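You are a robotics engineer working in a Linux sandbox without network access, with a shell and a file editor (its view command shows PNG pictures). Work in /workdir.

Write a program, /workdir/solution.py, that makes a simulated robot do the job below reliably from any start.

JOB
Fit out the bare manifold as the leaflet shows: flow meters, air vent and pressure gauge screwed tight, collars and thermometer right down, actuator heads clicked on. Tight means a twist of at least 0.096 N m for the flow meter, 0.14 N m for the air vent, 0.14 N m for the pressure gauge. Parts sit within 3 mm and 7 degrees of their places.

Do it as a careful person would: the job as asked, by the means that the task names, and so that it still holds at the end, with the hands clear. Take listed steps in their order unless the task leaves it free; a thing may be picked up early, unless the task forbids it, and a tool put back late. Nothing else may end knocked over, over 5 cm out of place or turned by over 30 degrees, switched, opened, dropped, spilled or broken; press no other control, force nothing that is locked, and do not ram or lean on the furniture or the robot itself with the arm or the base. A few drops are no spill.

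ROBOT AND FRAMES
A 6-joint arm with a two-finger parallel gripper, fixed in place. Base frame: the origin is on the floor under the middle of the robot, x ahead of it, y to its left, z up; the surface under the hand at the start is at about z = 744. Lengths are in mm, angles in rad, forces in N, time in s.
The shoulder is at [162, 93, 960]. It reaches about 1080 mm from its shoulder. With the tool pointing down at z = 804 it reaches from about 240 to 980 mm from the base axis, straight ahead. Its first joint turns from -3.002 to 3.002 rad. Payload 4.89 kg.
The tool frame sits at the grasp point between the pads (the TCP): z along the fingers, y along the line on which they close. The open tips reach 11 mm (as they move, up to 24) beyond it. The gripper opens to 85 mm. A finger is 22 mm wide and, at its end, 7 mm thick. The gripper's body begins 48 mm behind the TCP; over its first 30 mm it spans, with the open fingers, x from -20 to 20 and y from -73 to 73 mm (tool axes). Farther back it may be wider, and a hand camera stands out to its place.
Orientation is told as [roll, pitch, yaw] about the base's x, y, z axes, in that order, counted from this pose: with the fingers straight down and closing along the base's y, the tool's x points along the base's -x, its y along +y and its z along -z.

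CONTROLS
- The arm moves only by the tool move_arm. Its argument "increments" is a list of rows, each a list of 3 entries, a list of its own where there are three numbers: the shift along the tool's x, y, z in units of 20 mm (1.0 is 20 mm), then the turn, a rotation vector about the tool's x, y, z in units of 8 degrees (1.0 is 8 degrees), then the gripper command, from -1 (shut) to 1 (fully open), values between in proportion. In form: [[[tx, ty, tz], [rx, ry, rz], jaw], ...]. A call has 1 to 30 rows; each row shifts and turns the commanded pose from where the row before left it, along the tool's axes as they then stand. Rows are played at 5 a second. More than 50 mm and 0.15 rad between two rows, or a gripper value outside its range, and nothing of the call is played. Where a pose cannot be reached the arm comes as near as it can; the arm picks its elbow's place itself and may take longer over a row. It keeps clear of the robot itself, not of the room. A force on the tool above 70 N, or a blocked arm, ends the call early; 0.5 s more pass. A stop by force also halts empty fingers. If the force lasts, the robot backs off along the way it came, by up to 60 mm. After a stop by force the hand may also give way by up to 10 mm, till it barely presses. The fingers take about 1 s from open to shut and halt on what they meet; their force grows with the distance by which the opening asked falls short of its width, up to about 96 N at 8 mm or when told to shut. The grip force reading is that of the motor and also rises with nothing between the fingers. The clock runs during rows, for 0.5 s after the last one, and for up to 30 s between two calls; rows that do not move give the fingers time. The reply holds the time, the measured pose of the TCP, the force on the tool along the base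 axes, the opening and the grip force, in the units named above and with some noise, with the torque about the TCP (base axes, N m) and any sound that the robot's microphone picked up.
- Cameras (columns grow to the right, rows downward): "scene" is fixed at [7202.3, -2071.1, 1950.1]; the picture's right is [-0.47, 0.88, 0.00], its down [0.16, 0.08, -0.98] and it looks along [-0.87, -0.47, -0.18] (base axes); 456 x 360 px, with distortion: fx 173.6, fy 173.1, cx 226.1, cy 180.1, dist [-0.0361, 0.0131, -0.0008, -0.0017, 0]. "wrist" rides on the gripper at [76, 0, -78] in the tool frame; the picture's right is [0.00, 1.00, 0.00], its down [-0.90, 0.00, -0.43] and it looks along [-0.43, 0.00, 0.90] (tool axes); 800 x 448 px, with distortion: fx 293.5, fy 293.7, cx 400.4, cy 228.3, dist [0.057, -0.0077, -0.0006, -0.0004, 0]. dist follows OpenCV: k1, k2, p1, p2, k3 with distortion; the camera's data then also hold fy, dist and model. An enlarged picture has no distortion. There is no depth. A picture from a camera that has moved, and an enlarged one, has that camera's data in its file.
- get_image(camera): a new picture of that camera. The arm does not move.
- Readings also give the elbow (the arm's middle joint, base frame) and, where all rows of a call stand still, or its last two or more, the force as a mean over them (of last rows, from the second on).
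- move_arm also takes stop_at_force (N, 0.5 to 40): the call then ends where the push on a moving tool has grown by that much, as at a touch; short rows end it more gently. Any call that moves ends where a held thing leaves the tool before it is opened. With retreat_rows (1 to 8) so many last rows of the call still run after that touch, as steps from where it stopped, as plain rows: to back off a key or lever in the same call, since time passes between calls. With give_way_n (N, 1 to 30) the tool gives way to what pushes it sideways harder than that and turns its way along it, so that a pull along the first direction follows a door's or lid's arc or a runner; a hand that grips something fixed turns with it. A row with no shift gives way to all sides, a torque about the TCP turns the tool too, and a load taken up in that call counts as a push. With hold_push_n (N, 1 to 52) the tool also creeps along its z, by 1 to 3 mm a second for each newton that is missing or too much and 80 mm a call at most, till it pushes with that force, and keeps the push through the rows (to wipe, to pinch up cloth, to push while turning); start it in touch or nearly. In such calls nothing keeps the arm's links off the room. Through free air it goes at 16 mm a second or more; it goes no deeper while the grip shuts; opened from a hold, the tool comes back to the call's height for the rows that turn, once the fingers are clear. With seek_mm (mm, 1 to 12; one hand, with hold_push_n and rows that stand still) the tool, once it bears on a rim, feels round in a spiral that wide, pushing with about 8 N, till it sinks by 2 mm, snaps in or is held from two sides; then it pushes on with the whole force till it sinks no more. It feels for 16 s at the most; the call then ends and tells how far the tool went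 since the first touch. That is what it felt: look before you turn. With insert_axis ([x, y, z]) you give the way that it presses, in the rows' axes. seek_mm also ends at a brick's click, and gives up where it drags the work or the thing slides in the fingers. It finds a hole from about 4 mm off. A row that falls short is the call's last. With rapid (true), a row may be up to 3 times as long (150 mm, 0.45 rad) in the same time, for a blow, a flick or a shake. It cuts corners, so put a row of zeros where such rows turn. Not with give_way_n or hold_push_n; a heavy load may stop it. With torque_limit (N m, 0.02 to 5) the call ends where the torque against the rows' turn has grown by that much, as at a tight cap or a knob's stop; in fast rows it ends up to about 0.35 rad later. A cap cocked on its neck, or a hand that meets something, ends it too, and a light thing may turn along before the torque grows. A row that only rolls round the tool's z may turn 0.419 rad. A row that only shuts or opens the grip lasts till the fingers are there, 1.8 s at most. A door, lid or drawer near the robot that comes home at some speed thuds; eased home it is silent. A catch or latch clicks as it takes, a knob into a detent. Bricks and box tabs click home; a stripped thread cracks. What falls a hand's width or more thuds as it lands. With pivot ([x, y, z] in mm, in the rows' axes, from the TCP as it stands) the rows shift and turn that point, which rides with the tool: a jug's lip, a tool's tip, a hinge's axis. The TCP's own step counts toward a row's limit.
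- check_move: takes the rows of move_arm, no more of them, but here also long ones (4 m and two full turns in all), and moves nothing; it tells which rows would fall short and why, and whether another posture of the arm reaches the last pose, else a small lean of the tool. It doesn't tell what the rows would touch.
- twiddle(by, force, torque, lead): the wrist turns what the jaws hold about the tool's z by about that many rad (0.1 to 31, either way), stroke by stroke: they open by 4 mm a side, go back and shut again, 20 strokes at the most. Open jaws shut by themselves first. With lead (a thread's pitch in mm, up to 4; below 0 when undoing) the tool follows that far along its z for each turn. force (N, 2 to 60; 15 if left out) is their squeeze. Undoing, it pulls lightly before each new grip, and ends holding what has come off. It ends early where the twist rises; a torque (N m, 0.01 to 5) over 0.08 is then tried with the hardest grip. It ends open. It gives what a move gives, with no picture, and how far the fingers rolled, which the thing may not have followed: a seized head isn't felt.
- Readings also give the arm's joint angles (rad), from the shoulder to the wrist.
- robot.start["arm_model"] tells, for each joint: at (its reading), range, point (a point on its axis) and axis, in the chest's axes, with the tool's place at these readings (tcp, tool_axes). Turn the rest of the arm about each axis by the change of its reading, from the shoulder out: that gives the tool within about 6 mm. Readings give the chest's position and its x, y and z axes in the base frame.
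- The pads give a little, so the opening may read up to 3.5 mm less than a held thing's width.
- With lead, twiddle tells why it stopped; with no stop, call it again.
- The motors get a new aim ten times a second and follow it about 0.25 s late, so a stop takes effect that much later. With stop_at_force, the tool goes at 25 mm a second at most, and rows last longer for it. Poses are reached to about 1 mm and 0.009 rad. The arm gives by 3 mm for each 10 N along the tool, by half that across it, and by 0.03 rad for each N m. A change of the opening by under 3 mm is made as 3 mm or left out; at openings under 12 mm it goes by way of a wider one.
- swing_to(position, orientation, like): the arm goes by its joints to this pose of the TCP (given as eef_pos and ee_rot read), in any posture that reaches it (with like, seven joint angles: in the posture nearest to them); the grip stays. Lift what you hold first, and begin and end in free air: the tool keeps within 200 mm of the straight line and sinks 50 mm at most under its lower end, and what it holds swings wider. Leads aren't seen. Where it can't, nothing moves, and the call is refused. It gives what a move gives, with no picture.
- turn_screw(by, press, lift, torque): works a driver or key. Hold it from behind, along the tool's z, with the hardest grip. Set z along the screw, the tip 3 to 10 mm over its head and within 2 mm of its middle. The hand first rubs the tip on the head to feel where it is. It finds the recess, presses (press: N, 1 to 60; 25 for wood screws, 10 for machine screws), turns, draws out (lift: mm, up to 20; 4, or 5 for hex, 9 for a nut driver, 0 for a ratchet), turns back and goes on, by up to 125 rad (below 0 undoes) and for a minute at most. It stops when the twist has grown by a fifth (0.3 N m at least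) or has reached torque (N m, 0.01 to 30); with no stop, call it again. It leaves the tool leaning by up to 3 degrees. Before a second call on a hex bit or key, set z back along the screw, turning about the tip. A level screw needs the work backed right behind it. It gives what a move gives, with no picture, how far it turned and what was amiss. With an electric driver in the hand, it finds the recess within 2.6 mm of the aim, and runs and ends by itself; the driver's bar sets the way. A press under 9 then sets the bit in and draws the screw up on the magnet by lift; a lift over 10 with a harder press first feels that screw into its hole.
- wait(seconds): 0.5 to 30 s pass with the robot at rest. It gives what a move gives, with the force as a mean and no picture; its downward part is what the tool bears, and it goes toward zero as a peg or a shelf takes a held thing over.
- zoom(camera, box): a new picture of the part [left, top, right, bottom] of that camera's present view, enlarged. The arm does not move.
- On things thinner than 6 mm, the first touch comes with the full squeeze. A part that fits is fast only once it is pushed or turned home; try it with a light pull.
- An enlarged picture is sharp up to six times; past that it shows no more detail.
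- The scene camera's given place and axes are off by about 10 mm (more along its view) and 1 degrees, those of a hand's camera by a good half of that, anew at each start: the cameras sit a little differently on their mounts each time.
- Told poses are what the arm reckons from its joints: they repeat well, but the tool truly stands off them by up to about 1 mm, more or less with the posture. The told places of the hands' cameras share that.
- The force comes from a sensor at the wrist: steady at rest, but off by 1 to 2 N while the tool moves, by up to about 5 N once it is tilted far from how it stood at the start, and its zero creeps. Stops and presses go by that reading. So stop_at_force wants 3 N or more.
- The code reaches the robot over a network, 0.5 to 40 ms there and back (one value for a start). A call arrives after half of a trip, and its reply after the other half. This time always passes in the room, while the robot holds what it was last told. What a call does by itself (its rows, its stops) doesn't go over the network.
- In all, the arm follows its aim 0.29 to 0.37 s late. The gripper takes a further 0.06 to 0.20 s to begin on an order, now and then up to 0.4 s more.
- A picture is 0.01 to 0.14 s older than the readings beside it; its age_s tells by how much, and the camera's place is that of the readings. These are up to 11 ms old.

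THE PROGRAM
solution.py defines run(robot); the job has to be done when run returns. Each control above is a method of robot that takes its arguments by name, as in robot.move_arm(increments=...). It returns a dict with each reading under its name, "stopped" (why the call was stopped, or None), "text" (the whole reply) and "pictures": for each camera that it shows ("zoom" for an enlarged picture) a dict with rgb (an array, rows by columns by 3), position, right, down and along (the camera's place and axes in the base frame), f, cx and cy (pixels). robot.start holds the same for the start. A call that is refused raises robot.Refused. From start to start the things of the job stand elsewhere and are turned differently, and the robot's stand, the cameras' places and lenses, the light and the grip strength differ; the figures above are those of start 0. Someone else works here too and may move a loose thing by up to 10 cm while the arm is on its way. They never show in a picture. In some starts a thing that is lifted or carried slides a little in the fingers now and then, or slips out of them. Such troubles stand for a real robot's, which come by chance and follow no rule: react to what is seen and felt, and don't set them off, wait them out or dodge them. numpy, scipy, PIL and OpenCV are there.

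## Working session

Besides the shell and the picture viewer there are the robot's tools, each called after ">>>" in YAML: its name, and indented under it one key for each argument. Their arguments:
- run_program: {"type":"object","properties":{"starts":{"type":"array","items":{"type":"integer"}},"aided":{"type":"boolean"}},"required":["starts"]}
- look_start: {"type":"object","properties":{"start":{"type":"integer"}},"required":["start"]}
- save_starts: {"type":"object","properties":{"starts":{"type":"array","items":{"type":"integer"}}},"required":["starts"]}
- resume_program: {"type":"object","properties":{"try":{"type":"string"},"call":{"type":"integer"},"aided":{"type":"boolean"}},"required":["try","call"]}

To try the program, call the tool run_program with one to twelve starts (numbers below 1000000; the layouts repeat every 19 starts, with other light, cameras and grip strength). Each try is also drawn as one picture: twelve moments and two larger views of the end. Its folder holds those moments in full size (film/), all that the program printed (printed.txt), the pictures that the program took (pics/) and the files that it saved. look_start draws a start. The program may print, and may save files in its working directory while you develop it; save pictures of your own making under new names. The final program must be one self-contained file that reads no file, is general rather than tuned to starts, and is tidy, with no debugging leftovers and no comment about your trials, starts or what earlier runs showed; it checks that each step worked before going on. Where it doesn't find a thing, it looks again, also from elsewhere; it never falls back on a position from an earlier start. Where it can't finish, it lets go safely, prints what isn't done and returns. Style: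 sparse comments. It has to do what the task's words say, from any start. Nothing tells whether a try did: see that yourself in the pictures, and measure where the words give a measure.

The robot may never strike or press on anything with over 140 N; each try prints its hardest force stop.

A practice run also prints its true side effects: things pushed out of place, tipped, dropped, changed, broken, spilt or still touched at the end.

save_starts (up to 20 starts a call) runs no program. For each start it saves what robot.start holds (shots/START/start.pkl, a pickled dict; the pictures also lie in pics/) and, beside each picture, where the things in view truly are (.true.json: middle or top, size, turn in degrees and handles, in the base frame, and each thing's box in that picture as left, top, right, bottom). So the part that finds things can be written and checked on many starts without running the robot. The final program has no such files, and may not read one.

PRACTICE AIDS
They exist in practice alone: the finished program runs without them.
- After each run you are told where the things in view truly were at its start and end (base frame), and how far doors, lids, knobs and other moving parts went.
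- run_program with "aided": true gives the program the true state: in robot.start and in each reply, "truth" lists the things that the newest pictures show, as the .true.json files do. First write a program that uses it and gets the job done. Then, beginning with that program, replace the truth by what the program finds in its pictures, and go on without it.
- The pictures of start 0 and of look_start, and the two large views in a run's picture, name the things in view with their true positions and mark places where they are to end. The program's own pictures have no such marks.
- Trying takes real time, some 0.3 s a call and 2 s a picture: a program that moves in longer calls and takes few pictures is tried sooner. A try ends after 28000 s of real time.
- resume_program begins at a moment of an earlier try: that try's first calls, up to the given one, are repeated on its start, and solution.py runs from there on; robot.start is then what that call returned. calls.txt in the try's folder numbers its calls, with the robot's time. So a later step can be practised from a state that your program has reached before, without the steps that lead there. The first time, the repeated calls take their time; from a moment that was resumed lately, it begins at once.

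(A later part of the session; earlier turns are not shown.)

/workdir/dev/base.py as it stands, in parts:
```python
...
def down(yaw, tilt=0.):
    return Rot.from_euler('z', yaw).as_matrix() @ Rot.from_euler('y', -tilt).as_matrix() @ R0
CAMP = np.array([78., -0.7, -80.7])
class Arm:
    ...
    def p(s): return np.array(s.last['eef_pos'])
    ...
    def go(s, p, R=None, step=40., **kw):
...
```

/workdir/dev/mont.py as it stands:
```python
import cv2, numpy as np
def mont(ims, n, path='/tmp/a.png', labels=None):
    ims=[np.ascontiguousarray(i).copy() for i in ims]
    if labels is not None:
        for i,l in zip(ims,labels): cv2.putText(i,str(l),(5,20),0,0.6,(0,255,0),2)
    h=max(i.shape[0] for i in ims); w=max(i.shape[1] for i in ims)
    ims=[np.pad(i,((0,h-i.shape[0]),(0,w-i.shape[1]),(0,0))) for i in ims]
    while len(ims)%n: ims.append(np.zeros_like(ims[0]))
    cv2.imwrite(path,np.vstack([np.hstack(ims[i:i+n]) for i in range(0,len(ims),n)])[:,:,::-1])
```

View /tmp/a.png

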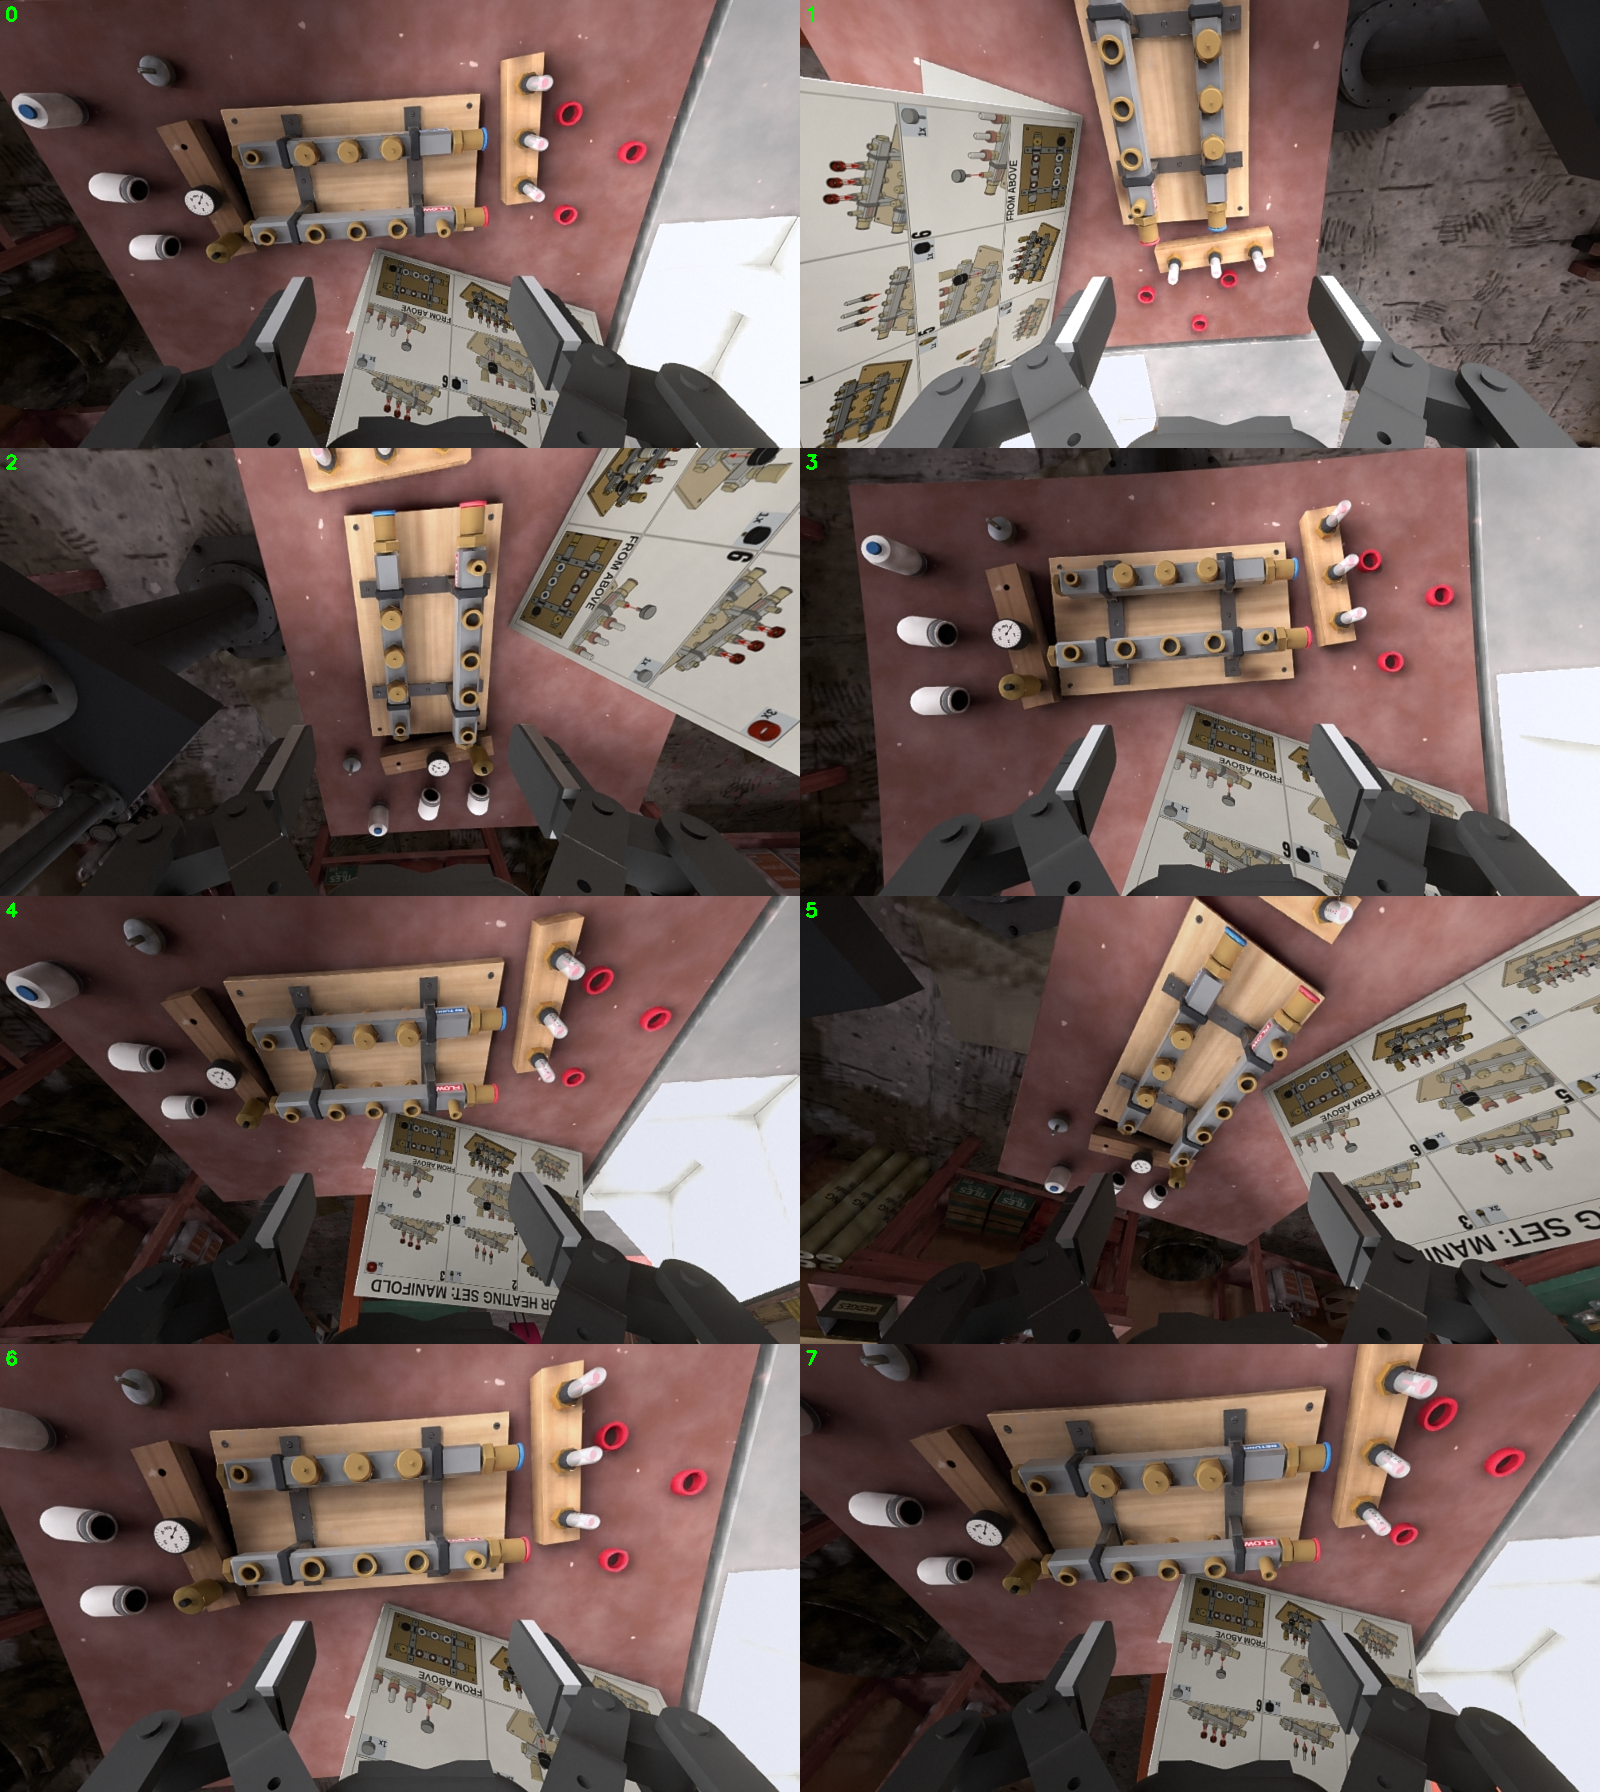

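```bash
cd /workdir/dev && python -c "
import pickle,numpy as np,cv2
from mont import mont
ims=[cv2.resize(pickle.load(open(f'../shots/{i}/start.pkl','rb'))['pictures']['wrist']['rgb'],None,fx=.5,fy=.5,interpolation=cv2.INTER_AREA) for i in range(19,39)]
mont(ims,4,'/tmp/a.png',range(19,39))
s=pickle.load(open('../shots/0/start.pkl','rb'))
print(s['arm_model']); print(s.keys())
"
```

```text
{'at': [-0.83514, 0.00209, 0.0, 1.69122, 1.69367, 1.56975, -0.83619], 'range': [[-2.96706, 2.96706], [-1.65806, 1.95477], [0.0, 0.0], [0.03491, 2.86234], [-1.15192, 4.76475], [-2.96706, 2.96706], [-3.05433, 3.05433]], 'point': [[60.0, 0.0, 0.0], [162.3, 92.6, 0.0], [162.3, 92.6, 0.0], [65.8, 4.0, 425.0], [326.9, -284.4, 377.1], [421.0, -199.2, 377.1], [488.3, -273.3, 277.1]], 'axis': [[0.0, 0.0, 1.0], [0.7414, 0.6711, 0.0], [0.0, 0.0, 0.0], [0.7414, 0.6711, 0.0], [-0.7414, -0.6711, 0.0], [-0.6711, 0.7414, -0.0004], [0.001, 0.0004, -1.0]], 'slides': [False, False, False, False, False, False, False], 'tcp': [488.4, -273.2, 135.1], 'tool_axes': [[-1.0, -0.0011, -0.001], [-0.0011, 1.0, 0.0004], [0.001, 0.0004, -1.0]]}
dict_keys(['stopped', 'text', 'clock', 'eef_pos', 'ee_rot', 'contact_force', 'torque', 'finger_gap', 'grasp_force', 'joint angles', 'elbow', 'chest position', 'chest axes', 'pictures', 'arm_model'])
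```

View /tmp/a.png

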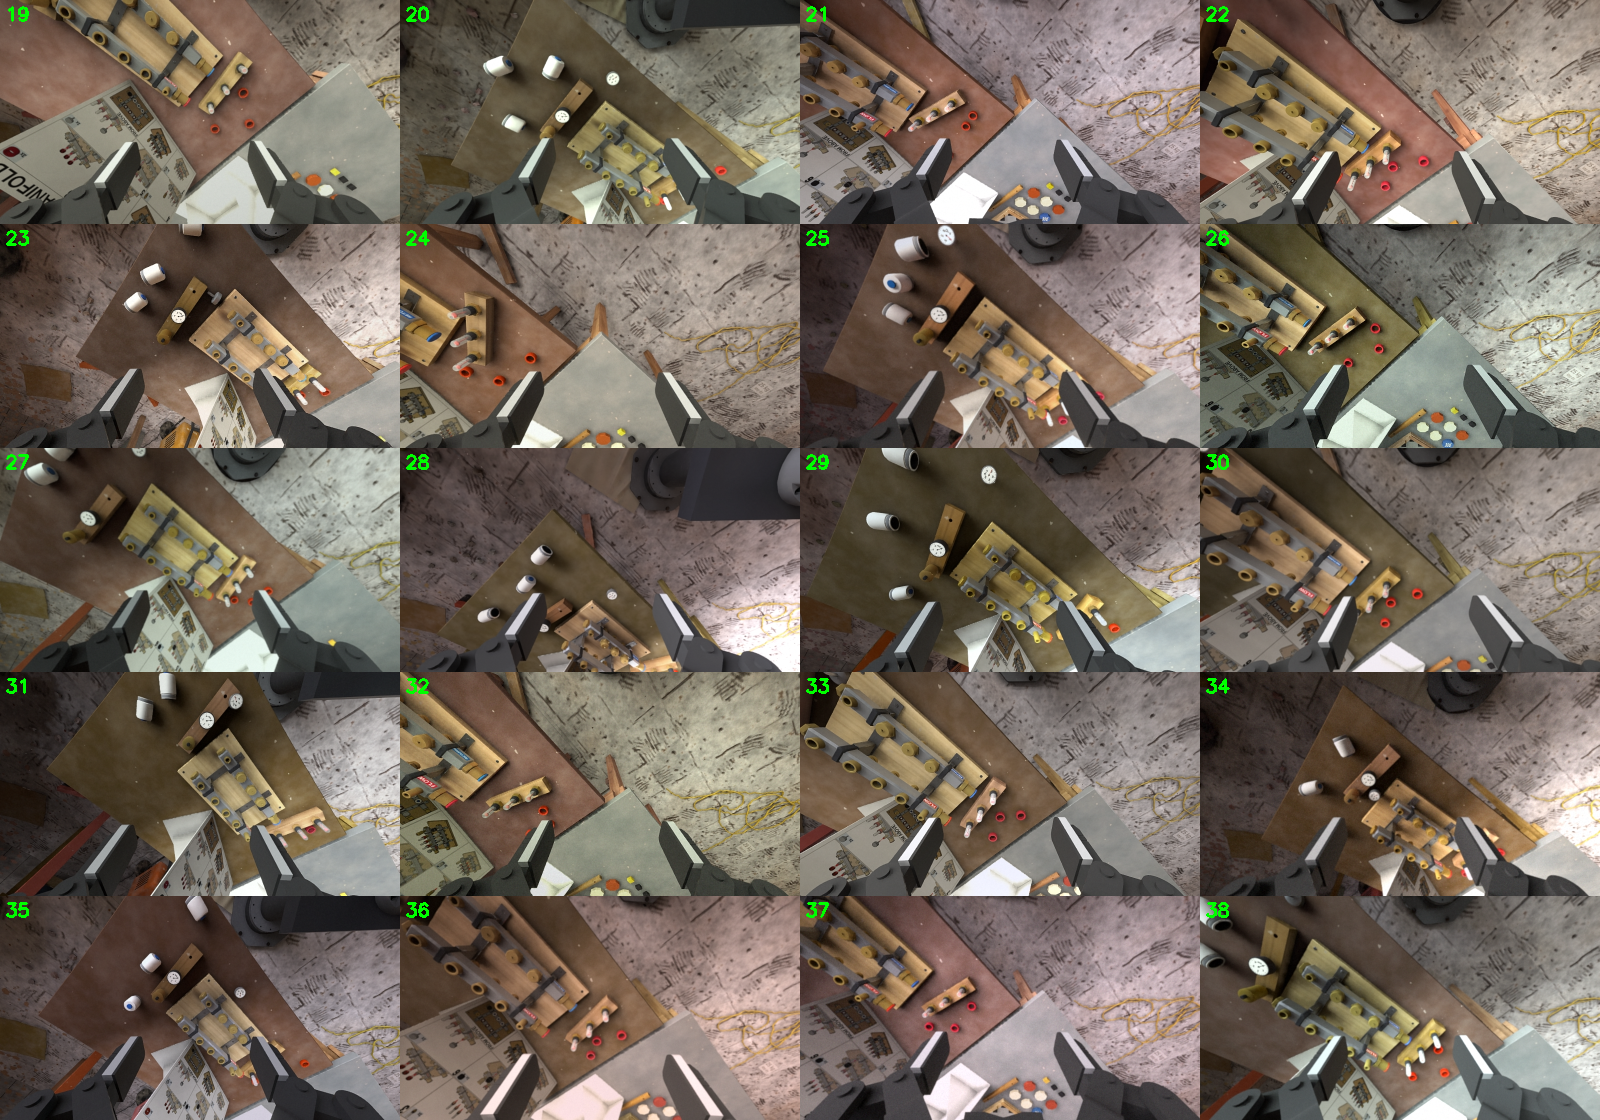

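```bash
cd /workdir && cat dev/base.py > solution.py && cat >> solution.py <<'EOF'
Z = np.array([0, 0, 1.]); d = np.radians
def run(robot):
    a = Arm(robot); log = []; seen = {}
    def keep(name, r):
        pic = r['pictures'].get('wrist') or r['pictures']['zoom']
        q = dict(pic); q['rgb'] = cv2.imencode('.png', pic['rgb'])[1]
        log.append(dict(name=name, pic=q, p=a.p, R=a.R, truth=r.get('truth'), clock=a.last['clock']))
        return pic
    def shot(name):
        a.last = robot.wait(seconds=0.5)
        return keep(name, robot.get_image(camera='wrist'))
    p0 = keep('start', robot.start)
    mC = a.R.T @ (np.array(p0['position']) - a.p); mA = a.R.T @ np.array([p0['right'], p0['down'], p0['along']]).T
    def zoom(name, P, rad):
        a.last = robot.wait(seconds=0.5)
        q = (np.array(P) - a.p - a.R @ mC) @ (a.R @ mA); x, y = q[:2] / q[2] * p0['f'] + [p0['cx'], p0['cy']]
        h = rad * p0['f'] / q[2]; w = h * 800 / 448
        keep(name, robot.zoom(camera='wrist', box=[int(max(0, x - w)), int(max(0, y - h)), int(min(800, x + w)), int(min(448, y + h))]))
    def aim(target, dist, yaw, tilt, off=0.25):
        R = down(yaw, tilt); ang = d(25.5) - off
        a.go(np.array(target) - dist * R @ [-np.sin(ang), 0, np.cos(ang)] - R @ CAMP, R, 48)
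    az = np.arctan2(a.p[1], a.p[0]); s = np.r_[a.p[:2], 1130]
    for dy in (0, 50, -50):
        a.go(s, down(az + d(dy))); shot('find')
    C = np.array([520, -330, 744.]); X = np.array([np.cos(d(-131)), np.sin(d(-131)), 0]); Y = np.cross(Z, X); y0 = d(-41)
    order = (-1, 0, 1) if (a.p - C) @ X < 0 else (1, 0, -1)
    for k in order:
        for dx, dy, yaw, tilt in ((-70, -60, -35, 0), (0, 70, 0, -20), (70, -60, 35, 0))[::-order[0]]:
            a.go(C + (290 * k + dx) * X + dy * Y + 330 * Z, down(y0 + d(yaw), d(tilt)), 48); shot('survey%d' % k)
            for t in log[-1]['truth']:
                lst = seen.setdefault(t['name'], [])
                lst[:] = [u for u in lst if np.linalg.norm(np.array(u) - t['centre']) > 25] + [t['centre']]
    for yaw, tilt in ((-60, 20), (0, -20), (60, 20)):
        aim(C + 100 * Z, 300, y0 + d(yaw), d(tilt)); shot('man'); zoom('manz', C + 100 * Z, 120)
    for name in ('thermometer', 'actuator head', 'air vent', 'pressure gauge', 'flow meter', 'locking collar'):
        for key in [k for k in seen if name in k and 'block' not in k]:
            for P in seen[key][:3 if 'head' in name else 1]:
                az = np.arctan2(P[1], P[0])
                if np.linalg.norm(a.p[:2] - P[:2]) > 300: a.go(C + 330 * Z)
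                aim(P, 280, az, d(-5)); zoom(name, P, 55)
                aim(P, 280, az + d(50 if az < -0.7 else -20), d(15)); zoom(name, P, 55)
    print(list(seen), a.last['clock'])
    pickle.dump(log, open('log.pkl', 'wb'))
EOF
```

```text
(no output)
```

>>> run_program:
  starts: [19,20,21]
  aided: true

```text
start 19: the program ran to its end; ended at 110 s after 100 calls; force stops 0; side effects: none; picture: runs/010_start19/film.png
truly, at the start (base frame, mm): locking collar middle [759.0, -70.0, 751.0], turned -146.0 degrees; locking collar middle [648.0, -105.0, 751.0], turned -118.0 degrees; locking collar middle [778.0, -188.0, 751.0], turned -122.0 degrees; dial thermometer middle [231.0, -456.0, 762.0], turned -58.0 degrees; flow meter middle [569.0, -132.0, 798.0], turned -126.0 degrees; actuator head middle [174.0, -582.0, 771.0], turned -125.0 degrees; flow meter middle [622.0, -170.0, 798.0], turned -126.0 degrees; actuator head middle [270.0, -631.0, 764.0], turned 125.0 degrees; flow meter middle [675.0, -209.0, 798.0], turned -126.0 degrees; actuator head middle [349.0, -690.0, 764.0], turned 132.0 degrees; air vent middle [429.0, -580.0, 798.0], turned -121.0 degrees; pressure gauge middle [368.0, -543.0, 783.0], turned -121.0 degrees; flow meter block middle [622.0, -170.0, 758.0], turned -36.0 degrees; leaflet middle [842.0, -442.0, 881.0], turned -154.0 degrees
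truly, at the end (base frame, mm): locking collar middle [759.0, -70.0, 751.0], turned -146.0 degrees; locking collar middle [648.0, -105.0, 751.0], turned -118.0 degrees; locking collar middle [778.0, -188.0, 751.0], turned -122.0 degrees; dial thermometer middle [231.0, -456.0, 762.0], turned -58.0 degrees; flow meter middle [569.0, -132.0, 798.0], turned -126.0 degrees; actuator head middle [174.0, -582.0, 771.0], turned -125.0 degrees; flow meter middle [622.0, -170.0, 798.0], turned -126.0 degrees; actuator head middle [270.0, -631.0, 764.0], turned 125.0 degrees; flow meter middle [675.0, -209.0, 798.0], turned -126.0 degrees; actuator head middle [349.0, -690.0, 764.0], turned 132.0 degrees; air vent middle [429.0, -580.0, 798.0], turned -121.0 degrees; pressure gauge middle [368.0, -543.0, 783.0], turned -121.0 degrees; flow meter block middle [622.0, -170.0, 758.0], turned -36.0 degrees; leaflet middle [842.0, -442.0, 881.0], turned -154.0 degrees; oak edging middle [1069.0, 89.0, 751.0], turned 139.0 degrees; leaflet middle [1133.0, -157.0, 881.0], turned 139.0 degrees
['locking collar', 'dial thermometer', 'flow meter', 'actuator head', 'air vent', 'pressure gauge', 'flow meter block', 'leaflet', 'gauge block'] 110.0

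start 20: the program ran to its end; ended at 114 s after 101 calls; force stops 0; side effects: none; picture: runs/010_start20/film.png
truly, at the start (base frame, mm): locking collar middle [614.0, 51.0, 754.0], turned 65.0 degrees; locking collar middle [789.0, -118.0, 754.0], turned -140.0 degrees; dial thermometer middle [271.0, -355.0, 766.0], turned -37.0 degrees; actuator head middle [246.0, -507.0, 768.0], turned 51.0 degrees; flow meter middle [661.0, -103.0, 803.0], turned -133.0 degrees; actuator head middle [246.0, -640.0, 767.0], turned 20.0 degrees; flow meter middle [709.0, -148.0, 803.0], turned -133.0 degrees; actuator head middle [412.0, -646.0, 768.0], turned -38.0 degrees; air vent middle [423.0, -537.0, 802.0], turned -130.0 degrees; pressure gauge middle [368.0, -491.0, 787.0], turned -130.0 degrees; gauge block middle [368.0, -491.0, 762.0], turned -40.0 degrees
truly, at the end (base frame, mm): locking collar middle [614.0, 51.0, 754.0], turned 65.0 degrees; locking collar middle [713.0, -26.0, 754.0], turned -118.0 degrees; locking collar middle [789.0, -118.0, 754.0], turned -140.0 degrees; flow meter middle [612.0, -58.0, 803.0], turned -133.0 degrees; flow meter middle [661.0, -103.0, 803.0], turned -133.0 degrees; flow meter middle [709.0, -148.0, 803.0], turned -133.0 degrees; flow meter block middle [661.0, -103.0, 762.0], turned -43.0 degrees
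['locking collar', 'dial thermometer', 'flow meter', 'actuator head', 'air vent', 'pressure gauge', 'gauge block', 'leaflet', 'flow meter block'] 114.0

start 21: the program ran to its end; ended at 112 s after 102 calls; force stops 0; side effects: none; picture: runs/010_start21/film.png
truly, at the start (base frame, mm): locking collar middle [759.0, -128.0, 741.0], turned -36.0 degrees; locking collar middle [715.0, -100.0, 741.0], turned -102.0 degrees; locking collar middle [896.0, -206.0, 741.0], turned 156.0 degrees; dial thermometer middle [265.0, -579.0, 753.0], turned -30.0 degrees; flow meter middle [658.0, -156.0, 789.0], turned -150.0 degrees; actuator head middle [271.0, -664.0, 761.0], turned -141.0 degrees; flow meter middle [691.0, -213.0, 789.0], turned -150.0 degrees; actuator head middle [369.0, -685.0, 754.0], turned -73.0 degrees; flow meter middle [724.0, -271.0, 789.0], turned -150.0 degrees; actuator head middle [513.0, -848.0, 754.0], turned 20.0 degrees; air vent middle [413.0, -613.0, 788.0], turned -152.0 degrees; pressure gauge middle [379.0, -549.0, 774.0], turned -152.0 degrees; flow meter block middle [691.0, -213.0, 749.0], turned -60.0 degrees
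truly, at the end (base frame, mm): locking collar middle [759.0, -128.0, 741.0], turned -36.0 degrees; locking collar middle [715.0, -100.0, 741.0], turned -102.0 degrees; locking collar middle [896.0, -206.0, 741.0], turned 156.0 degrees; dial thermometer middle [265.0, -579.0, 753.0], turned -30.0 degrees; flow meter middle [658.0, -156.0, 789.0], turned -150.0 degrees; actuator head middle [271.0, -664.0, 761.0], turned -141.0 degrees; flow meter middle [691.0, -213.0, 789.0], turned -150.0 degrees; actuator head middle [369.0, -685.0, 754.0], turned -73.0 degrees; flow meter middle [724.0, -271.0, 789.0], turned -150.0 degrees; actuator head middle [513.0, -848.0, 754.0], turned 20.0 degrees; air vent middle [413.0, -613.0, 788.0], turned -152.0 degrees; pressure gauge middle [379.0, -549.0, 774.0], turned -152.0 degrees; flow meter block middle [691.0, -213.0, 749.0], turned -60.0 degrees
['locking collar', 'dial thermometer', 'flow meter', 'actuator head', 'air vent', 'pressure gauge', 'flow meter block', 'leaflet', 'gauge block'] 112.4
```

```bash
ls /workdir/runs
```

```text
002_start1
003_start3
005_start0
006_start0
007_start0
008_start0
009_start6
010_start19
010_start20
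010_start21
```

>>> run_program:
  starts: [22,23,24,25,26,27,28,29,30,31,32,33]
  aided: true

```text
start 22: the program ran to its end; ended at 106 s after 100 calls; force stops 0; side effects: none; picture: runs/011_start22/film.png
truly, at the start (base frame, mm): locking collar middle [705.0, 34.0, 742.0], turned -172.0 degrees; locking collar middle [729.0, -69.0, 742.0], turned -120.0 degrees; locking collar middle [822.0, -98.0, 742.0], turned -131.0 degrees; dial thermometer middle [267.0, -317.0, 755.0], turned 38.0 degrees; flow meter middle [627.0, -82.0, 794.0], turned -137.0 degrees; actuator head middle [206.0, -410.0, 756.0], turned -97.0 degrees; flow meter middle [676.0, -134.0, 794.0], turned -137.0 degrees; actuator head middle [255.0, -495.0, 756.0], turned 119.0 degrees; flow meter middle [724.0, -185.0, 794.0], turned -137.0 degrees; actuator head middle [347.0, -626.0, 756.0], turned -9.0 degrees; air vent middle [441.0, -561.0, 793.0], turned -132.0 degrees; pressure gauge middle [384.0, -509.0, 777.0], turned -132.0 degrees; flow meter block middle [676.0, -134.0, 751.0], turned -47.0 degrees
truly, at the end (base frame, mm): locking collar middle [705.0, 34.0, 742.0], turned -172.0 degrees; locking collar middle [729.0, -69.0, 742.0], turned -120.0 degrees; locking collar middle [822.0, -98.0, 742.0], turned -131.0 degrees; dial thermometer middle [267.0, -317.0, 755.0], turned 38.0 degrees; flow meter middle [627.0, -82.0, 794.0], turned -137.0 degrees; actuator head middle [206.0, -410.0, 756.0], turned -97.0 degrees; flow meter middle [676.0, -134.0, 794.0], turned -137.0 degrees; actuator head middle [255.0, -495.0, 756.0], turned 119.0 degrees; flow meter middle [724.0, -185.0, 794.0], turned -137.0 degrees; actuator head middle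 [347.0, -626.0, 756.0], turned -9.0 degrees; air vent middle [441.0, -561.0, 793.0], turned -132.0 degrees; pressure gauge middle [384.0, -509.0, 777.0], turned -132.0 degrees; flow meter block middle [676.0, -134.0, 751.0], turned -47.0 degrees
['locking collar', 'dial thermometer', 'flow meter', 'actuator head', 'air vent', 'pressure gauge', 'flow meter block', 'leaflet', 'gauge block'] 106.3

start 23: the program ran to its end; ended at 107 s after 100 calls; force stops 0; side effects: none; picture: runs/011_start23/film.png
truly, at the start (base frame, mm): locking collar middle [759.0, 50.0, 749.0], turned -117.0 degrees; locking collar middle [780.0, -38.0, 749.0], turned -150.0 degrees; locking collar middle [841.0, -59.0, 749.0], turned -114.0 degrees; dial thermometer middle [378.0, -409.0, 761.0], turned 133.0 degrees; flow meter middle [668.0, -50.0, 801.0], turned -124.0 degrees; actuator head middle [211.0, -467.0, 763.0], turned -10.0 degrees; flow meter middle [726.0, -90.0, 801.0], turned -124.0 degrees; actuator head middle [321.0, -575.0, 763.0], turned 16.0 degrees; flow meter middle [785.0, -130.0, 801.0], turned -124.0 degrees; actuator head middle [397.0, -636.0, 763.0], turned 30.0 degrees; air vent middle [490.0, -554.0, 800.0], turned -126.0 degrees; pressure gauge middle [428.0, -509.0, 784.0], turned -126.0 degrees; gauge block middle [428.0, -509.0, 758.0], turned -36.0 degrees
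truly, at the end (base frame, mm): locking collar middle [759.0, 50.0, 749.0], turned -117.0 degrees; locking collar middle [780.0, -38.0, 749.0], turned -150.0 degrees; locking collar middle [841.0, -59.0, 749.0], turned -114.0 degrees; dial thermometer middle [378.0, -409.0, 761.0], turned 133.0 degrees; flow meter middle [668.0, -50.0, 801.0], turned -124.0 degrees; actuator head middle [211.0, -467.0, 763.0], turned -10.0 degrees; flow meter middle [726.0, -90.0, 801.0], turned -124.0 degrees; actuator head middle [321.0, -575.0, 763.0], turned 16.0 degrees; flow meter middle [785.0, -130.0, 801.0], turned -124.0 degrees; actuator head middle [397.0, -636.0, 763.0], turned 30.0 degrees; air vent middle [490.0, -554.0, 800.0], turned -126.0 degrees; pressure gauge middle [428.0, -509.0, 784.0], turned -126.0 degrees; flow meter block middle [726.0, -90.0, 758.0], turned -34.0 degrees; leaflet middle [902.0, -343.0, 872.0], turned -156.0 degrees
['locking collar', 'dial thermometer', 'flow meter', 'actuator head', 'air vent', 'pressure gauge', 'gauge block', 'leaflet', 'flow meter block'] 107.0

start 24: the program ran to its end; ended at 104 s after 100 calls; force stops 0; side effects: none; picture: runs/011_start24/film.png
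truly, at the start (base frame, mm): locking collar middle [797.0, -70.0, 748.0], turned -119.0 degrees; locking collar middle [847.0, -271.0, 748.0], turned -151.0 degrees; locking collar middle [882.0, -184.0, 748.0], turned -180.0 degrees; dial thermometer middle [455.0, -373.0, 760.0], turned 10.0 degrees; flow meter middle [645.0, -160.0, 797.0], turned -108.0 degrees; actuator head middle [280.0, -539.0, 762.0], turned -75.0 degrees; flow meter middle [709.0, -181.0, 797.0], turned -108.0 degrees; actuator head middle [381.0, -708.0, 762.0], turned 129.0 degrees; flow meter middle [773.0, -202.0, 797.0], turned -108.0 degrees; actuator head middle [488.0, -701.0, 762.0], turned -157.0 degrees; air vent middle [566.0, -675.0, 796.0], turned -137.0 degrees; pressure gauge middle [516.0, -622.0, 781.0], turned -137.0 degrees; flow meter block middle [709.0, -181.0, 756.0], turned -18.0 degrees
truly, at the end (base frame, mm): locking collar middle [797.0, -70.0, 748.0], turned -119.0 degrees; locking collar middle [847.0, -271.0, 748.0], turned -151.0 degrees; locking collar middle [882.0, -184.0, 748.0], turned -180.0 degrees; dial thermometer middle [455.0, -373.0, 760.0], turned 10.0 degrees; flow meter middle [645.0, -160.0, 797.0], turned -108.0 degrees; actuator head middle [280.0, -539.0, 762.0], turned -75.0 degrees; flow meter middle [709.0, -181.0, 797.0], turned -108.0 degrees; actuator head middle [381.0, -708.0, 762.0], turned 129.0 degrees; flow meter middle [773.0, -202.0, 797.0], turned -108.0 degrees; actuator head middle [488.0, -701.0, 762.0], turned -157.0 degrees; air vent middle [566.0, -675.0, 796.0], turned -137.0 degrees; pressure gauge middle [516.0, -622.0, 781.0], turned -137.0 degrees; flow meter block middle [709.0, -181.0, 756.0], turned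 -18.0 degrees
['locking collar', 'dial thermometer', 'flow meter', 'actuator head', 'air vent', 'pressure gauge', 'flow meter block', 'gauge block'] 103.6

start 25: the program ran to its end; ended at 108 s after 100 calls; force stops 0; side effects: none; picture: runs/011_start25/film.png
truly, at the start (base frame, mm): locking collar middle [695.0, 98.0, 755.0], turned -92.0 degrees; locking collar middle [770.0, 7.0, 755.0], turned -98.0 degrees; locking collar middle [830.0, -10.0, 755.0], turned 121.0 degrees; dial thermometer middle [202.0, -389.0, 768.0], turned -110.0 degrees; flow meter middle [627.0, -6.0, 807.0], turned -132.0 degrees; actuator head middle [228.0, -478.0, 769.0], turned -173.0 degrees; flow meter middle [680.0, -53.0, 807.0], turned -132.0 degrees; actuator head middle [301.0, -523.0, 777.0], turned -138.0 degrees; flow meter middle [733.0, -101.0, 807.0], turned -132.0 degrees; actuator head middle [383.0, -551.0, 769.0], turned -38.0 degrees; air vent middle [429.0, -475.0, 806.0], turned -129.0 degrees; pressure gauge middle [370.0, -426.0, 790.0], turned -129.0 degrees; gauge block middle [370.0, -426.0, 764.0], turned -39.0 degrees
truly, at the end (base frame, mm): locking collar middle [695.0, 98.0, 755.0], turned -92.0 degrees; locking collar middle [770.0, 7.0, 755.0], turned -98.0 degrees; locking collar middle [830.0, -10.0, 755.0], turned 121.0 degrees; dial thermometer middle [202.0, -389.0, 768.0], turned -110.0 degrees; flow meter middle [627.0, -6.0, 807.0], turned -132.0 degrees; actuator head middle [228.0, -478.0, 769.0], turned -173.0 degrees; flow meter middle [680.0, -53.0, 807.0], turned -132.0 degrees; actuator head middle [301.0, -523.0, 777.0], turned -138.0 degrees; flow meter middle [733.0, -101.0, 807.0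], turned -132.0 degrees; actuator head middle [383.0, -551.0, 769.0], turned -38.0 degrees; air vent middle [429.0, -475.0, 806.0], turned -129.0 degrees; pressure gauge middle [370.0, -426.0, 790.0], turned -129.0 degrees; flow meter block middle [680.0, -53.0, 764.0], turned -42.0 degrees
['locking collar', 'dial thermometer', 'flow meter', 'actuator head', 'air vent', 'pressure gauge', 'gauge block', 'leaflet', 'flow meter block'] 108.1

start 26: the program ran to its end; ended at 112 s after 101 calls; force stops 0; side effects: none; picture: runs/011_start26/film.png
truly, at the start (base frame, mm): locking collar middle [701.0, -92.0, 742.0], turned -108.0 degrees; locking collar middle [625.0, -99.0, 742.0], turned -144.0 degrees; locking collar middle [758.0, -205.0, 742.0], turned -129.0 degrees; dial thermometer middle [277.0, -436.0, 754.0], turned 78.0 degrees; flow meter middle [591.0, -162.0, 791.0], turned -145.0 degrees; actuator head middle [177.0, -582.0, 755.0], turned 131.0 degrees; flow meter middle [629.0, -216.0, 791.0], turned -145.0 degrees; actuator head middle [238.0, -667.0, 755.0], turned -140.0 degrees; flow meter middle [667.0, -271.0, 791.0], turned -145.0 degrees; actuator head middle [504.0, -727.0, 755.0], turned 2.0 degrees; air vent middle [362.0, -654.0, 790.0], turned -142.0 degrees; pressure gauge middle [318.0, -597.0, 775.0], turned -142.0 degrees; flow meter block middle [629.0, -216.0, 750.0], turned -55.0 degrees
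truly, at the end (base frame, mm): locking collar middle [701.0, -92.0, 742.0], turned -108.0 degrees; locking collar middle [625.0, -99.0, 742.0], turned -144.0 degrees; locking collar middle [758.0, -205.0, 742.0], turned -129.0 degrees; dial thermometer middle [277.0, -436.0, 754.0], turned 78.0 degrees; flow meter middle [591.0, -162.0, 791.0], turned -145.0 degrees; actuator head middle [177.0, -582.0, 755.0], turned 131.0 degrees; flow meter middle [629.0, -216.0, 791.0], turned -145.0 degrees; actuator head middle [238.0, -667.0, 755.0], turned -140.0 degrees; flow meter middle [667.0, -271.0, 791.0], turned -145.0 degrees; actuator head middle [504.0, -727.0, 755.0], turned 2.0 degrees; air vent middle [362.0, -654.0, 790.0], turned -142.0 degrees; pressure gauge middle [318.0, -597.0, 775.0], turned -142.0 degrees; flow meter block middle [629.0, -216.0, 750.0], turned -55.0 degrees; leaflet middle [853.0, -504.0, 862.0], turned -158.0 degrees
['locking collar', 'dial thermometer', 'flow meter', 'actuator head', 'air vent', 'pressure gauge', 'flow meter block', 'leaflet', 'gauge block'] 112.2

start 27: the program ran to its end; ended at 108 s after 100 calls; force stops 0; side effects: none; picture: runs/011_start27/film.png
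truly, at the start (base frame, mm): locking collar middle [650.0, -44.0, 745.0], turned -126.0 degrees; locking collar middle [704.0, -99.0, 745.0], turned -110.0 degrees; locking collar middle [694.0, -171.0, 745.0], turned -118.0 degrees; dial thermometer middle [211.0, -457.0, 757.0], turned 104.0 degrees; flow meter middle [534.0, -152.0, 793.0], turned -118.0 degrees; actuator head middle [170.0, -580.0, 758.0], turned 47.0 degrees; flow meter middle [592.0, -182.0, 793.0], turned -118.0 degrees; actuator head middle [212.0, -651.0, 758.0], turned -151.0 degrees; flow meter middle [650.0, -213.0, 793.0], turned -118.0 degrees; actuator head middle [270.0, -716.0, 758.0], turned 15.0 degrees; air vent middle [420.0, -667.0, 792.0], turned -137.0 degrees; pressure gauge middle [371.0, -614.0, 777.0], turned -137.0 degrees
truly, at the end (base frame, mm): locking collar middle [650.0, -44.0, 745.0], turned -126.0 degrees; locking collar middle [704.0, -99.0, 745.0], turned -110.0 degrees; locking collar middle [694.0, -171.0, 745.0], turned -118.0 degrees; dial thermometer middle [211.0, -457.0, 757.0], turned 104.0 degrees; flow meter middle [534.0, -152.0, 793.0], turned -118.0 degrees; actuator head middle [170.0, -580.0, 758.0], turned 47.0 degrees; flow meter middle [592.0, -182.0, 793.0], turned -118.0 degrees; actuator head middle [212.0, -651.0, 758.0], turned -151.0 degrees; flow meter middle [650.0, -213.0, 793.0], turned -118.0 degrees; actuator head middle [270.0, -716.0, 758.0], turned 15.0 degrees; air vent middle [420.0, -667.0, 792.0], turned -137.0 degrees; pressure gauge middle [371.0, -614.0, 777.0], turned -137.0 degrees; flow meter block middle [592.0, -182.0, 753.0], turned -28.0 degrees; leaflet middle [814.0, -426.0, 876.0], turned -156.0 degrees
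['locking collar', 'dial thermometer', 'flow meter', 'actuator head', 'air vent', 'pressure gauge', 'gauge block', 'flow meter block', 'leaflet'] 107.6

start 28: the program ran to its end; ended at 111 s after 100 calls; force stops 0; side effects: none; picture: runs/011_start28/film.png
truly, at the start (base frame, mm): locking collar middle [833.0, -91.0, 756.0], turned -138.0 degrees; locking collar middle [872.0, -287.0, 756.0], turned -124.0 degrees; locking collar middle [953.0, -234.0, 756.0], turned -129.0 degrees; dial thermometer middle [390.0, -386.0, 767.0], turned 144.0 degrees; flow meter middle [748.0, -141.0, 802.0], turned -157.0 degrees; actuator head middle [263.0, -589.0, 769.0], turned -140.0 degrees; flow meter middle [773.0, -200.0, 802.0], turned -157.0 degrees; actuator head middle [358.0, -649.0, 769.0], turned 43.0 degrees; flow meter middle [798.0, -258.0, 802.0], turned -157.0 degrees; actuator head middle [482.0, -800.0, 769.0], turned -161.0 degrees; air vent middle [545.0, -664.0, 801.0], turned -143.0 degrees; pressure gauge middle [503.0, -609.0, 787.0], turned -143.0 degrees
truly, at the end (base frame, mm): locking collar middle [833.0, -91.0, 756.0], turned -138.0 degrees; locking collar middle [872.0, -287.0, 756.0], turned -124.0 degrees; locking collar middle [953.0, -234.0, 756.0], turned -129.0 degrees; dial thermometer middle [390.0, -386.0, 767.0], turned 144.0 degrees; flow meter middle [748.0, -141.0, 802.0], turned -157.0 degrees; actuator head middle [263.0, -589.0, 769.0], turned -140.0 degrees; flow meter middle [773.0, -200.0, 802.0], turned -157.0 degrees; actuator head middle [358.0, -649.0, 769.0], turned 43.0 degrees; flow meter middle [798.0, -258.0, 802.0], turned -157.0 degrees; actuator head middle [482.0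, -800.0, 769.0], turned -161.0 degrees; air vent middle [545.0, -664.0, 801.0], turned -143.0 degrees; pressure gauge middle [503.0, -609.0, 787.0], turned -143.0 degrees; flow meter block middle [773.0, -200.0, 763.0], turned -67.0 degrees
['locking collar', 'dial thermometer', 'flow meter', 'actuator head', 'air vent', 'pressure gauge', 'gauge block', 'flow meter block', 'leaflet'] 110.6

start 29: the program ran to its end; ended at 110 s after 101 calls; force stops 0; side effects: none; picture: runs/011_start29/film.png
truly, at the start (base frame, mm): locking collar middle [757.0, -59.0, 755.0], turned -106.0 degrees; locking collar middle [781.0, -118.0, 755.0], turned -128.0 degrees; locking collar middle [857.0, -180.0, 755.0], turned -130.0 degrees; dial thermometer middle [295.0, -479.0, 766.0], turned -19.0 degrees; flow meter middle [652.0, -172.0, 801.0], turned -112.0 degrees; actuator head middle [263.0, -652.0, 768.0], turned 154.0 degrees; flow meter middle [710.0, -196.0, 801.0], turned -112.0 degrees; actuator head middle [392.0, -730.0, 768.0], turned 174.0 degrees; flow meter middle [769.0, -220.0, 801.0], turned -112.0 degrees; actuator head middle [597.0, -743.0, 768.0], turned 15.0 degrees; air vent middle [509.0, -633.0, 800.0], turned -117.0 degrees; pressure gauge middle [447.0, -602.0, 786.0], turned -117.0 degrees; gauge block middle [447.0, -602.0, 762.0], turned -27.0 degrees
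truly, at the end (base frame, mm): locking collar middle [757.0, -59.0, 755.0], turned -106.0 degrees; locking collar middle [781.0, -118.0, 755.0], turned -128.0 degrees; locking collar middle [857.0, -180.0, 755.0], turned -130.0 degrees; dial thermometer middle [295.0, -479.0, 766.0], turned -19.0 degrees; flow meter middle [652.0, -172.0, 801.0], turned -112.0 degrees; actuator head middle [263.0, -652.0, 768.0], turned 154.0 degrees; flow meter middle [710.0, -196.0, 801.0], turned -112.0 degrees; actuator head middle [392.0, -730.0, 768.0], turned 174.0 degrees; flow meter middle [769.0, -220.0, 801.0], turned -112.0 degrees; actuator head middle [597.0, -743.0, 768.0], turned 15.0 degrees; air vent middle [509.0, -633.0, 800.0], turned -117.0 degrees; pressure gauge middle [447.0, -602.0, 786.0], turned -117.0 degrees; flow meter block middle [710.0, -196.0, 762.0], turned -22.0 degrees
['locking collar', 'dial thermometer', 'flow meter', 'actuator head', 'air vent', 'pressure gauge', 'gauge block', 'flow meter block', 'leaflet'] 110.1

start 30: the program ran to its end; ended at 107 s after 100 calls; force stops 0; side effects: none; picture: runs/011_start30/film.png
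truly, at the start (base frame, mm): locking collar middle [687.0, -125.0, 746.0], turned -95.0 degrees; locking collar middle [722.0, -215.0, 746.0], turned -124.0 degrees; locking collar middle [817.0, -239.0, 746.0], turned -116.0 degrees; dial thermometer middle [298.0, -555.0, 758.0], turned 143.0 degrees; flow meter middle [625.0, -220.0, 797.0], turned -134.0 degrees; actuator head middle [166.0, -647.0, 760.0], turned -52.0 degrees; flow meter middle [676.0, -270.0, 797.0], turned -134.0 degrees; actuator head middle [266.0, -723.0, 760.0], turned -71.0 degrees; flow meter middle [727.0, -319.0, 797.0], turned -134.0 degrees; actuator head middle [305.0, -810.0, 760.0], turned 166.0 degrees; air vent middle [411.0, -756.0, 796.0], turned -141.0 degrees; pressure gauge middle [362.0, -696.0, 780.0], turned -141.0 degrees; flow meter block middle [676.0, -270.0, 754.0], turned -44.0 degrees
truly, at the end (base frame, mm): locking collar middle [687.0, -125.0, 746.0], turned -95.0 degrees; locking collar middle [722.0, -215.0, 746.0], turned -124.0 degrees; locking collar middle [817.0, -239.0, 746.0], turned -116.0 degrees; dial thermometer middle [298.0, -555.0, 758.0], turned 143.0 degrees; flow meter middle [625.0, -220.0, 797.0], turned -134.0 degrees; actuator head middle [166.0, -647.0, 760.0], turned -52.0 degrees; flow meter middle [676.0, -270.0, 797.0], turned -134.0 degrees; actuator head middle [266.0, -723.0, 760.0], turned -71.0 degrees; flow meter middle [727.0, -319.0, 797.0], turned -134.0 degrees; actuator head middle [305.0, -810.0, 760.0], turned 166.0 degrees; air vent middle [411.0, -756.0, 796.0], turned -141.0 degrees; pressure gauge middle [362.0, -696.0, 780.0], turned -141.0 degrees; flow meter block middle [676.0, -270.0, 754.0], turned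 -44.0 degrees
['locking collar', 'dial thermometer', 'flow meter', 'actuator head', 'air vent', 'pressure gauge', 'flow meter block', 'leaflet', 'gauge block'] 106.9

start 31: the program ran to its end; ended at 109 s after 101 calls; force stops 0; side effects: none; picture: runs/011_start31/film.png
truly, at the start (base frame, mm): locking collar middle [599.0, -61.0, 757.0], turned -121.0 degrees; locking collar middle [664.0, -238.0, 757.0], turned -144.0 degrees; locking collar middle [688.0, -163.0, 757.0], turned -159.0 degrees; dial thermometer middle [163.0, -398.0, 774.0], turned 42.0 degrees; flow meter middle [534.0, -80.0, 805.0], turned -148.0 degrees; actuator head middle [41.0, -527.0, 770.0], turned -76.0 degrees; flow meter middle [568.0, -137.0, 805.0], turned -148.0 degrees; actuator head middle [129.0, -570.0, 770.0], turned 84.0 degrees; flow meter middle [603.0, -193.0, 805.0], turned -148.0 degrees; actuator head middle [182.0, -638.0, 770.0], turned -111.0 degrees; air vent middle [261.0, -517.0, 804.0], turned -131.0 degrees; pressure gauge middle [206.0, -470.0, 789.0], turned -131.0 degrees; gauge block middle [206.0, -470.0, 764.0], turned -41.0 degrees
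truly, at the end (base frame, mm): locking collar middle [599.0, -61.0, 757.0], turned -121.0 degrees; locking collar middle [664.0, -238.0, 757.0], turned -144.0 degrees; locking collar middle [688.0, -163.0, 757.0], turned -159.0 degrees; dial thermometer middle [163.0, -398.0, 774.0], turned 42.0 degrees; flow meter middle [534.0, -80.0, 805.0], turned -148.0 degrees; actuator head middle [41.0, -527.0, 770.0], turned -76.0 degrees; flow meter middle [568.0, -137.0, 805.0], turned -148.0 degrees; actuator head middle [129.0, -570.0, 770.0], turned 84.0 degrees; flow meter middle [603.0, -193.0, 805.0], turned -148.0 degrees; actuator head middle [182.0, -638.0, 770.0], turned -111.0 degrees; air vent middle [261.0, -517.0, 804.0], turned -131.0 degrees; pressure gauge middle [206.0, -470.0, 789.0], turned -131.0 degrees; flow meter block middle [568.0, -137.0, 764.0], turned -58.0 degrees; leaflet middle [757.0, -483.0, 889.0], turned -165.0 degrees; leaflet middle [1084.0, -259.0, 889.0], turned 130.0 degrees
['locking collar', 'dial thermometer', 'flow meter', 'actuator head', 'air vent', 'pressure gauge', 'gauge block', 'flow meter block', 'leaflet'] 108.8

start 32: the program ran to its end; ended at 106 s after 101 calls; force stops 0; side effects: none; picture: runs/011_start32/film.png
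truly, at the start (base frame, mm): locking collar middle [815.0, -223.0, 740.0], turned -119.0 degrees; locking collar middle [756.0, -237.0, 740.0], turned -152.0 degrees; locking collar middle [855.0, -297.0, 740.0], turned -150.0 degrees; dial thermometer middle [268.0, -618.0, 752.0], turned 8.0 degrees; flow meter middle [670.0, -237.0, 787.0], turned -157.0 degrees; actuator head middle [176.0, -652.0, 760.0], turned -127.0 degrees; flow meter middle [694.0, -296.0, 787.0], turned -157.0 degrees; actuator head middle [322.0, -707.0, 753.0], turned 45.0 degrees; flow meter middle [719.0, -355.0, 787.0], turned -157.0 degrees; actuator head middle [254.0, -772.0, 753.0], turned -82.0 degrees; air vent middle [367.0, -647.0, 786.0], turned -141.0 degrees; pressure gauge middle [323.0, -593.0, 772.0], turned -141.0 degrees; flow meter block middle [694.0, -296.0, 748.0], turned -67.0 degrees
truly, at the end (base frame, mm): locking collar middle [815.0, -223.0, 740.0], turned -119.0 degrees; locking collar middle [756.0, -237.0, 740.0], turned -152.0 degrees; locking collar middle [855.0, -297.0, 740.0], turned -150.0 degrees; dial thermometer middle [268.0, -618.0, 752.0], turned 8.0 degrees; flow meter middle [670.0, -237.0, 787.0], turned -157.0 degrees; actuator head middle [176.0, -652.0, 760.0], turned -127.0 degrees; flow meter middle [694.0, -296.0, 787.0], turned -157.0 degrees; actuator head middle [322.0, -707.0, 753.0], turned 45.0 degrees; flow meter middle [719.0, -355.0, 787.0], turned -157.0 degrees; actuator head middle [254.0, -772.0, 753.0], turned -82.0 degrees; air vent middle [367.0, -647.0, 786.0], turned -141.0 degrees; pressure gauge middle [323.0, -593.0, 772.0], turned -141.0 degrees; flow meter block middle [694.0, -296.0, 748.0], turned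 -67.0 degrees; leaflet middle [843.0, -616.0, 868.0], turned -165.0 degrees; oak edging middle [1161.0, -134.0, 740.0], turned 129.0 degrees; red octagon tile middle [1138.0, 5.0, 740.0], turned 136.0 degrees
['locking collar', 'dial thermometer', 'flow meter', 'actuator head', 'air vent', 'pressure gauge', 'flow meter block', 'leaflet', 'gauge block'] 106.2

start 33: the program ran to its end; ended at 110 s after 100 calls; force stops 0; side effects: none; picture: runs/011_start33/film.png
truly, at the start (base frame, mm): locking collar middle [728.0, -71.0, 754.0], turned -129.0 degrees; locking collar middle [734.0, -144.0, 754.0], turned -109.0 degrees; locking collar middle [828.0, -172.0, 754.0], turned -115.0 degrees; dial thermometer middle [338.0, -503.0, 766.0], turned 149.0 degrees; flow meter middle [621.0, -164.0, 805.0], turned -125.0 degrees; actuator head middle [217.0, -505.0, 768.0], turned 62.0 degrees; flow meter middle [679.0, -204.0, 805.0], turned -125.0 degrees; actuator head middle [226.0, -612.0, 768.0], turned -54.0 degrees; flow meter middle [737.0, -245.0, 805.0], turned -125.0 degrees; actuator head middle [314.0, -724.0, 768.0], turned 174.0 degrees; air vent middle [423.0, -649.0, 804.0], turned -124.0 degrees; pressure gauge middle [359.0, -606.0, 789.0], turned -124.0 degrees; flow meter block middle [679.0, -204.0, 762.0], turned -35.0 degrees
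truly, at the end (base frame, mm): locking collar middle [728.0, -71.0, 754.0], turned -129.0 degrees; locking collar middle [734.0, -144.0, 754.0], turned -109.0 degrees; locking collar middle [828.0, -172.0, 754.0], turned -115.0 degrees; dial thermometer middle [338.0, -503.0, 766.0], turned 149.0 degrees; flow meter middle [621.0, -164.0, 805.0], turned -125.0 degrees; actuator head middle [217.0, -505.0, 768.0], turned 62.0 degrees; flow meter middle [679.0, -204.0, 805.0], turned -125.0 degrees; actuator head middle [226.0, -612.0, 768.0], turned -54.0 degrees; flow meter middle [737.0, -245.0, 805.0], turned -125.0 degrees; actuator head middle [314.0, -724.0, 768.0], turned 174.0 degrees; air vent middle [423.0, -649.0, 804.0], turned -124.0 degrees; pressure gauge middle [359.0, -606.0, 789.0], turned -124.0 degrees; flow meter block middle [679.0, -204.0, 762.0], turned -35.0 degrees; leaflet middle [864.0, -460.0, 880.0], turned -161.0 degrees
['locking collar', 'dial thermometer', 'flow meter', 'actuator head', 'air vent', 'pressure gauge', 'flow meter block', 'leaflet', 'gauge block'] 110.3
```

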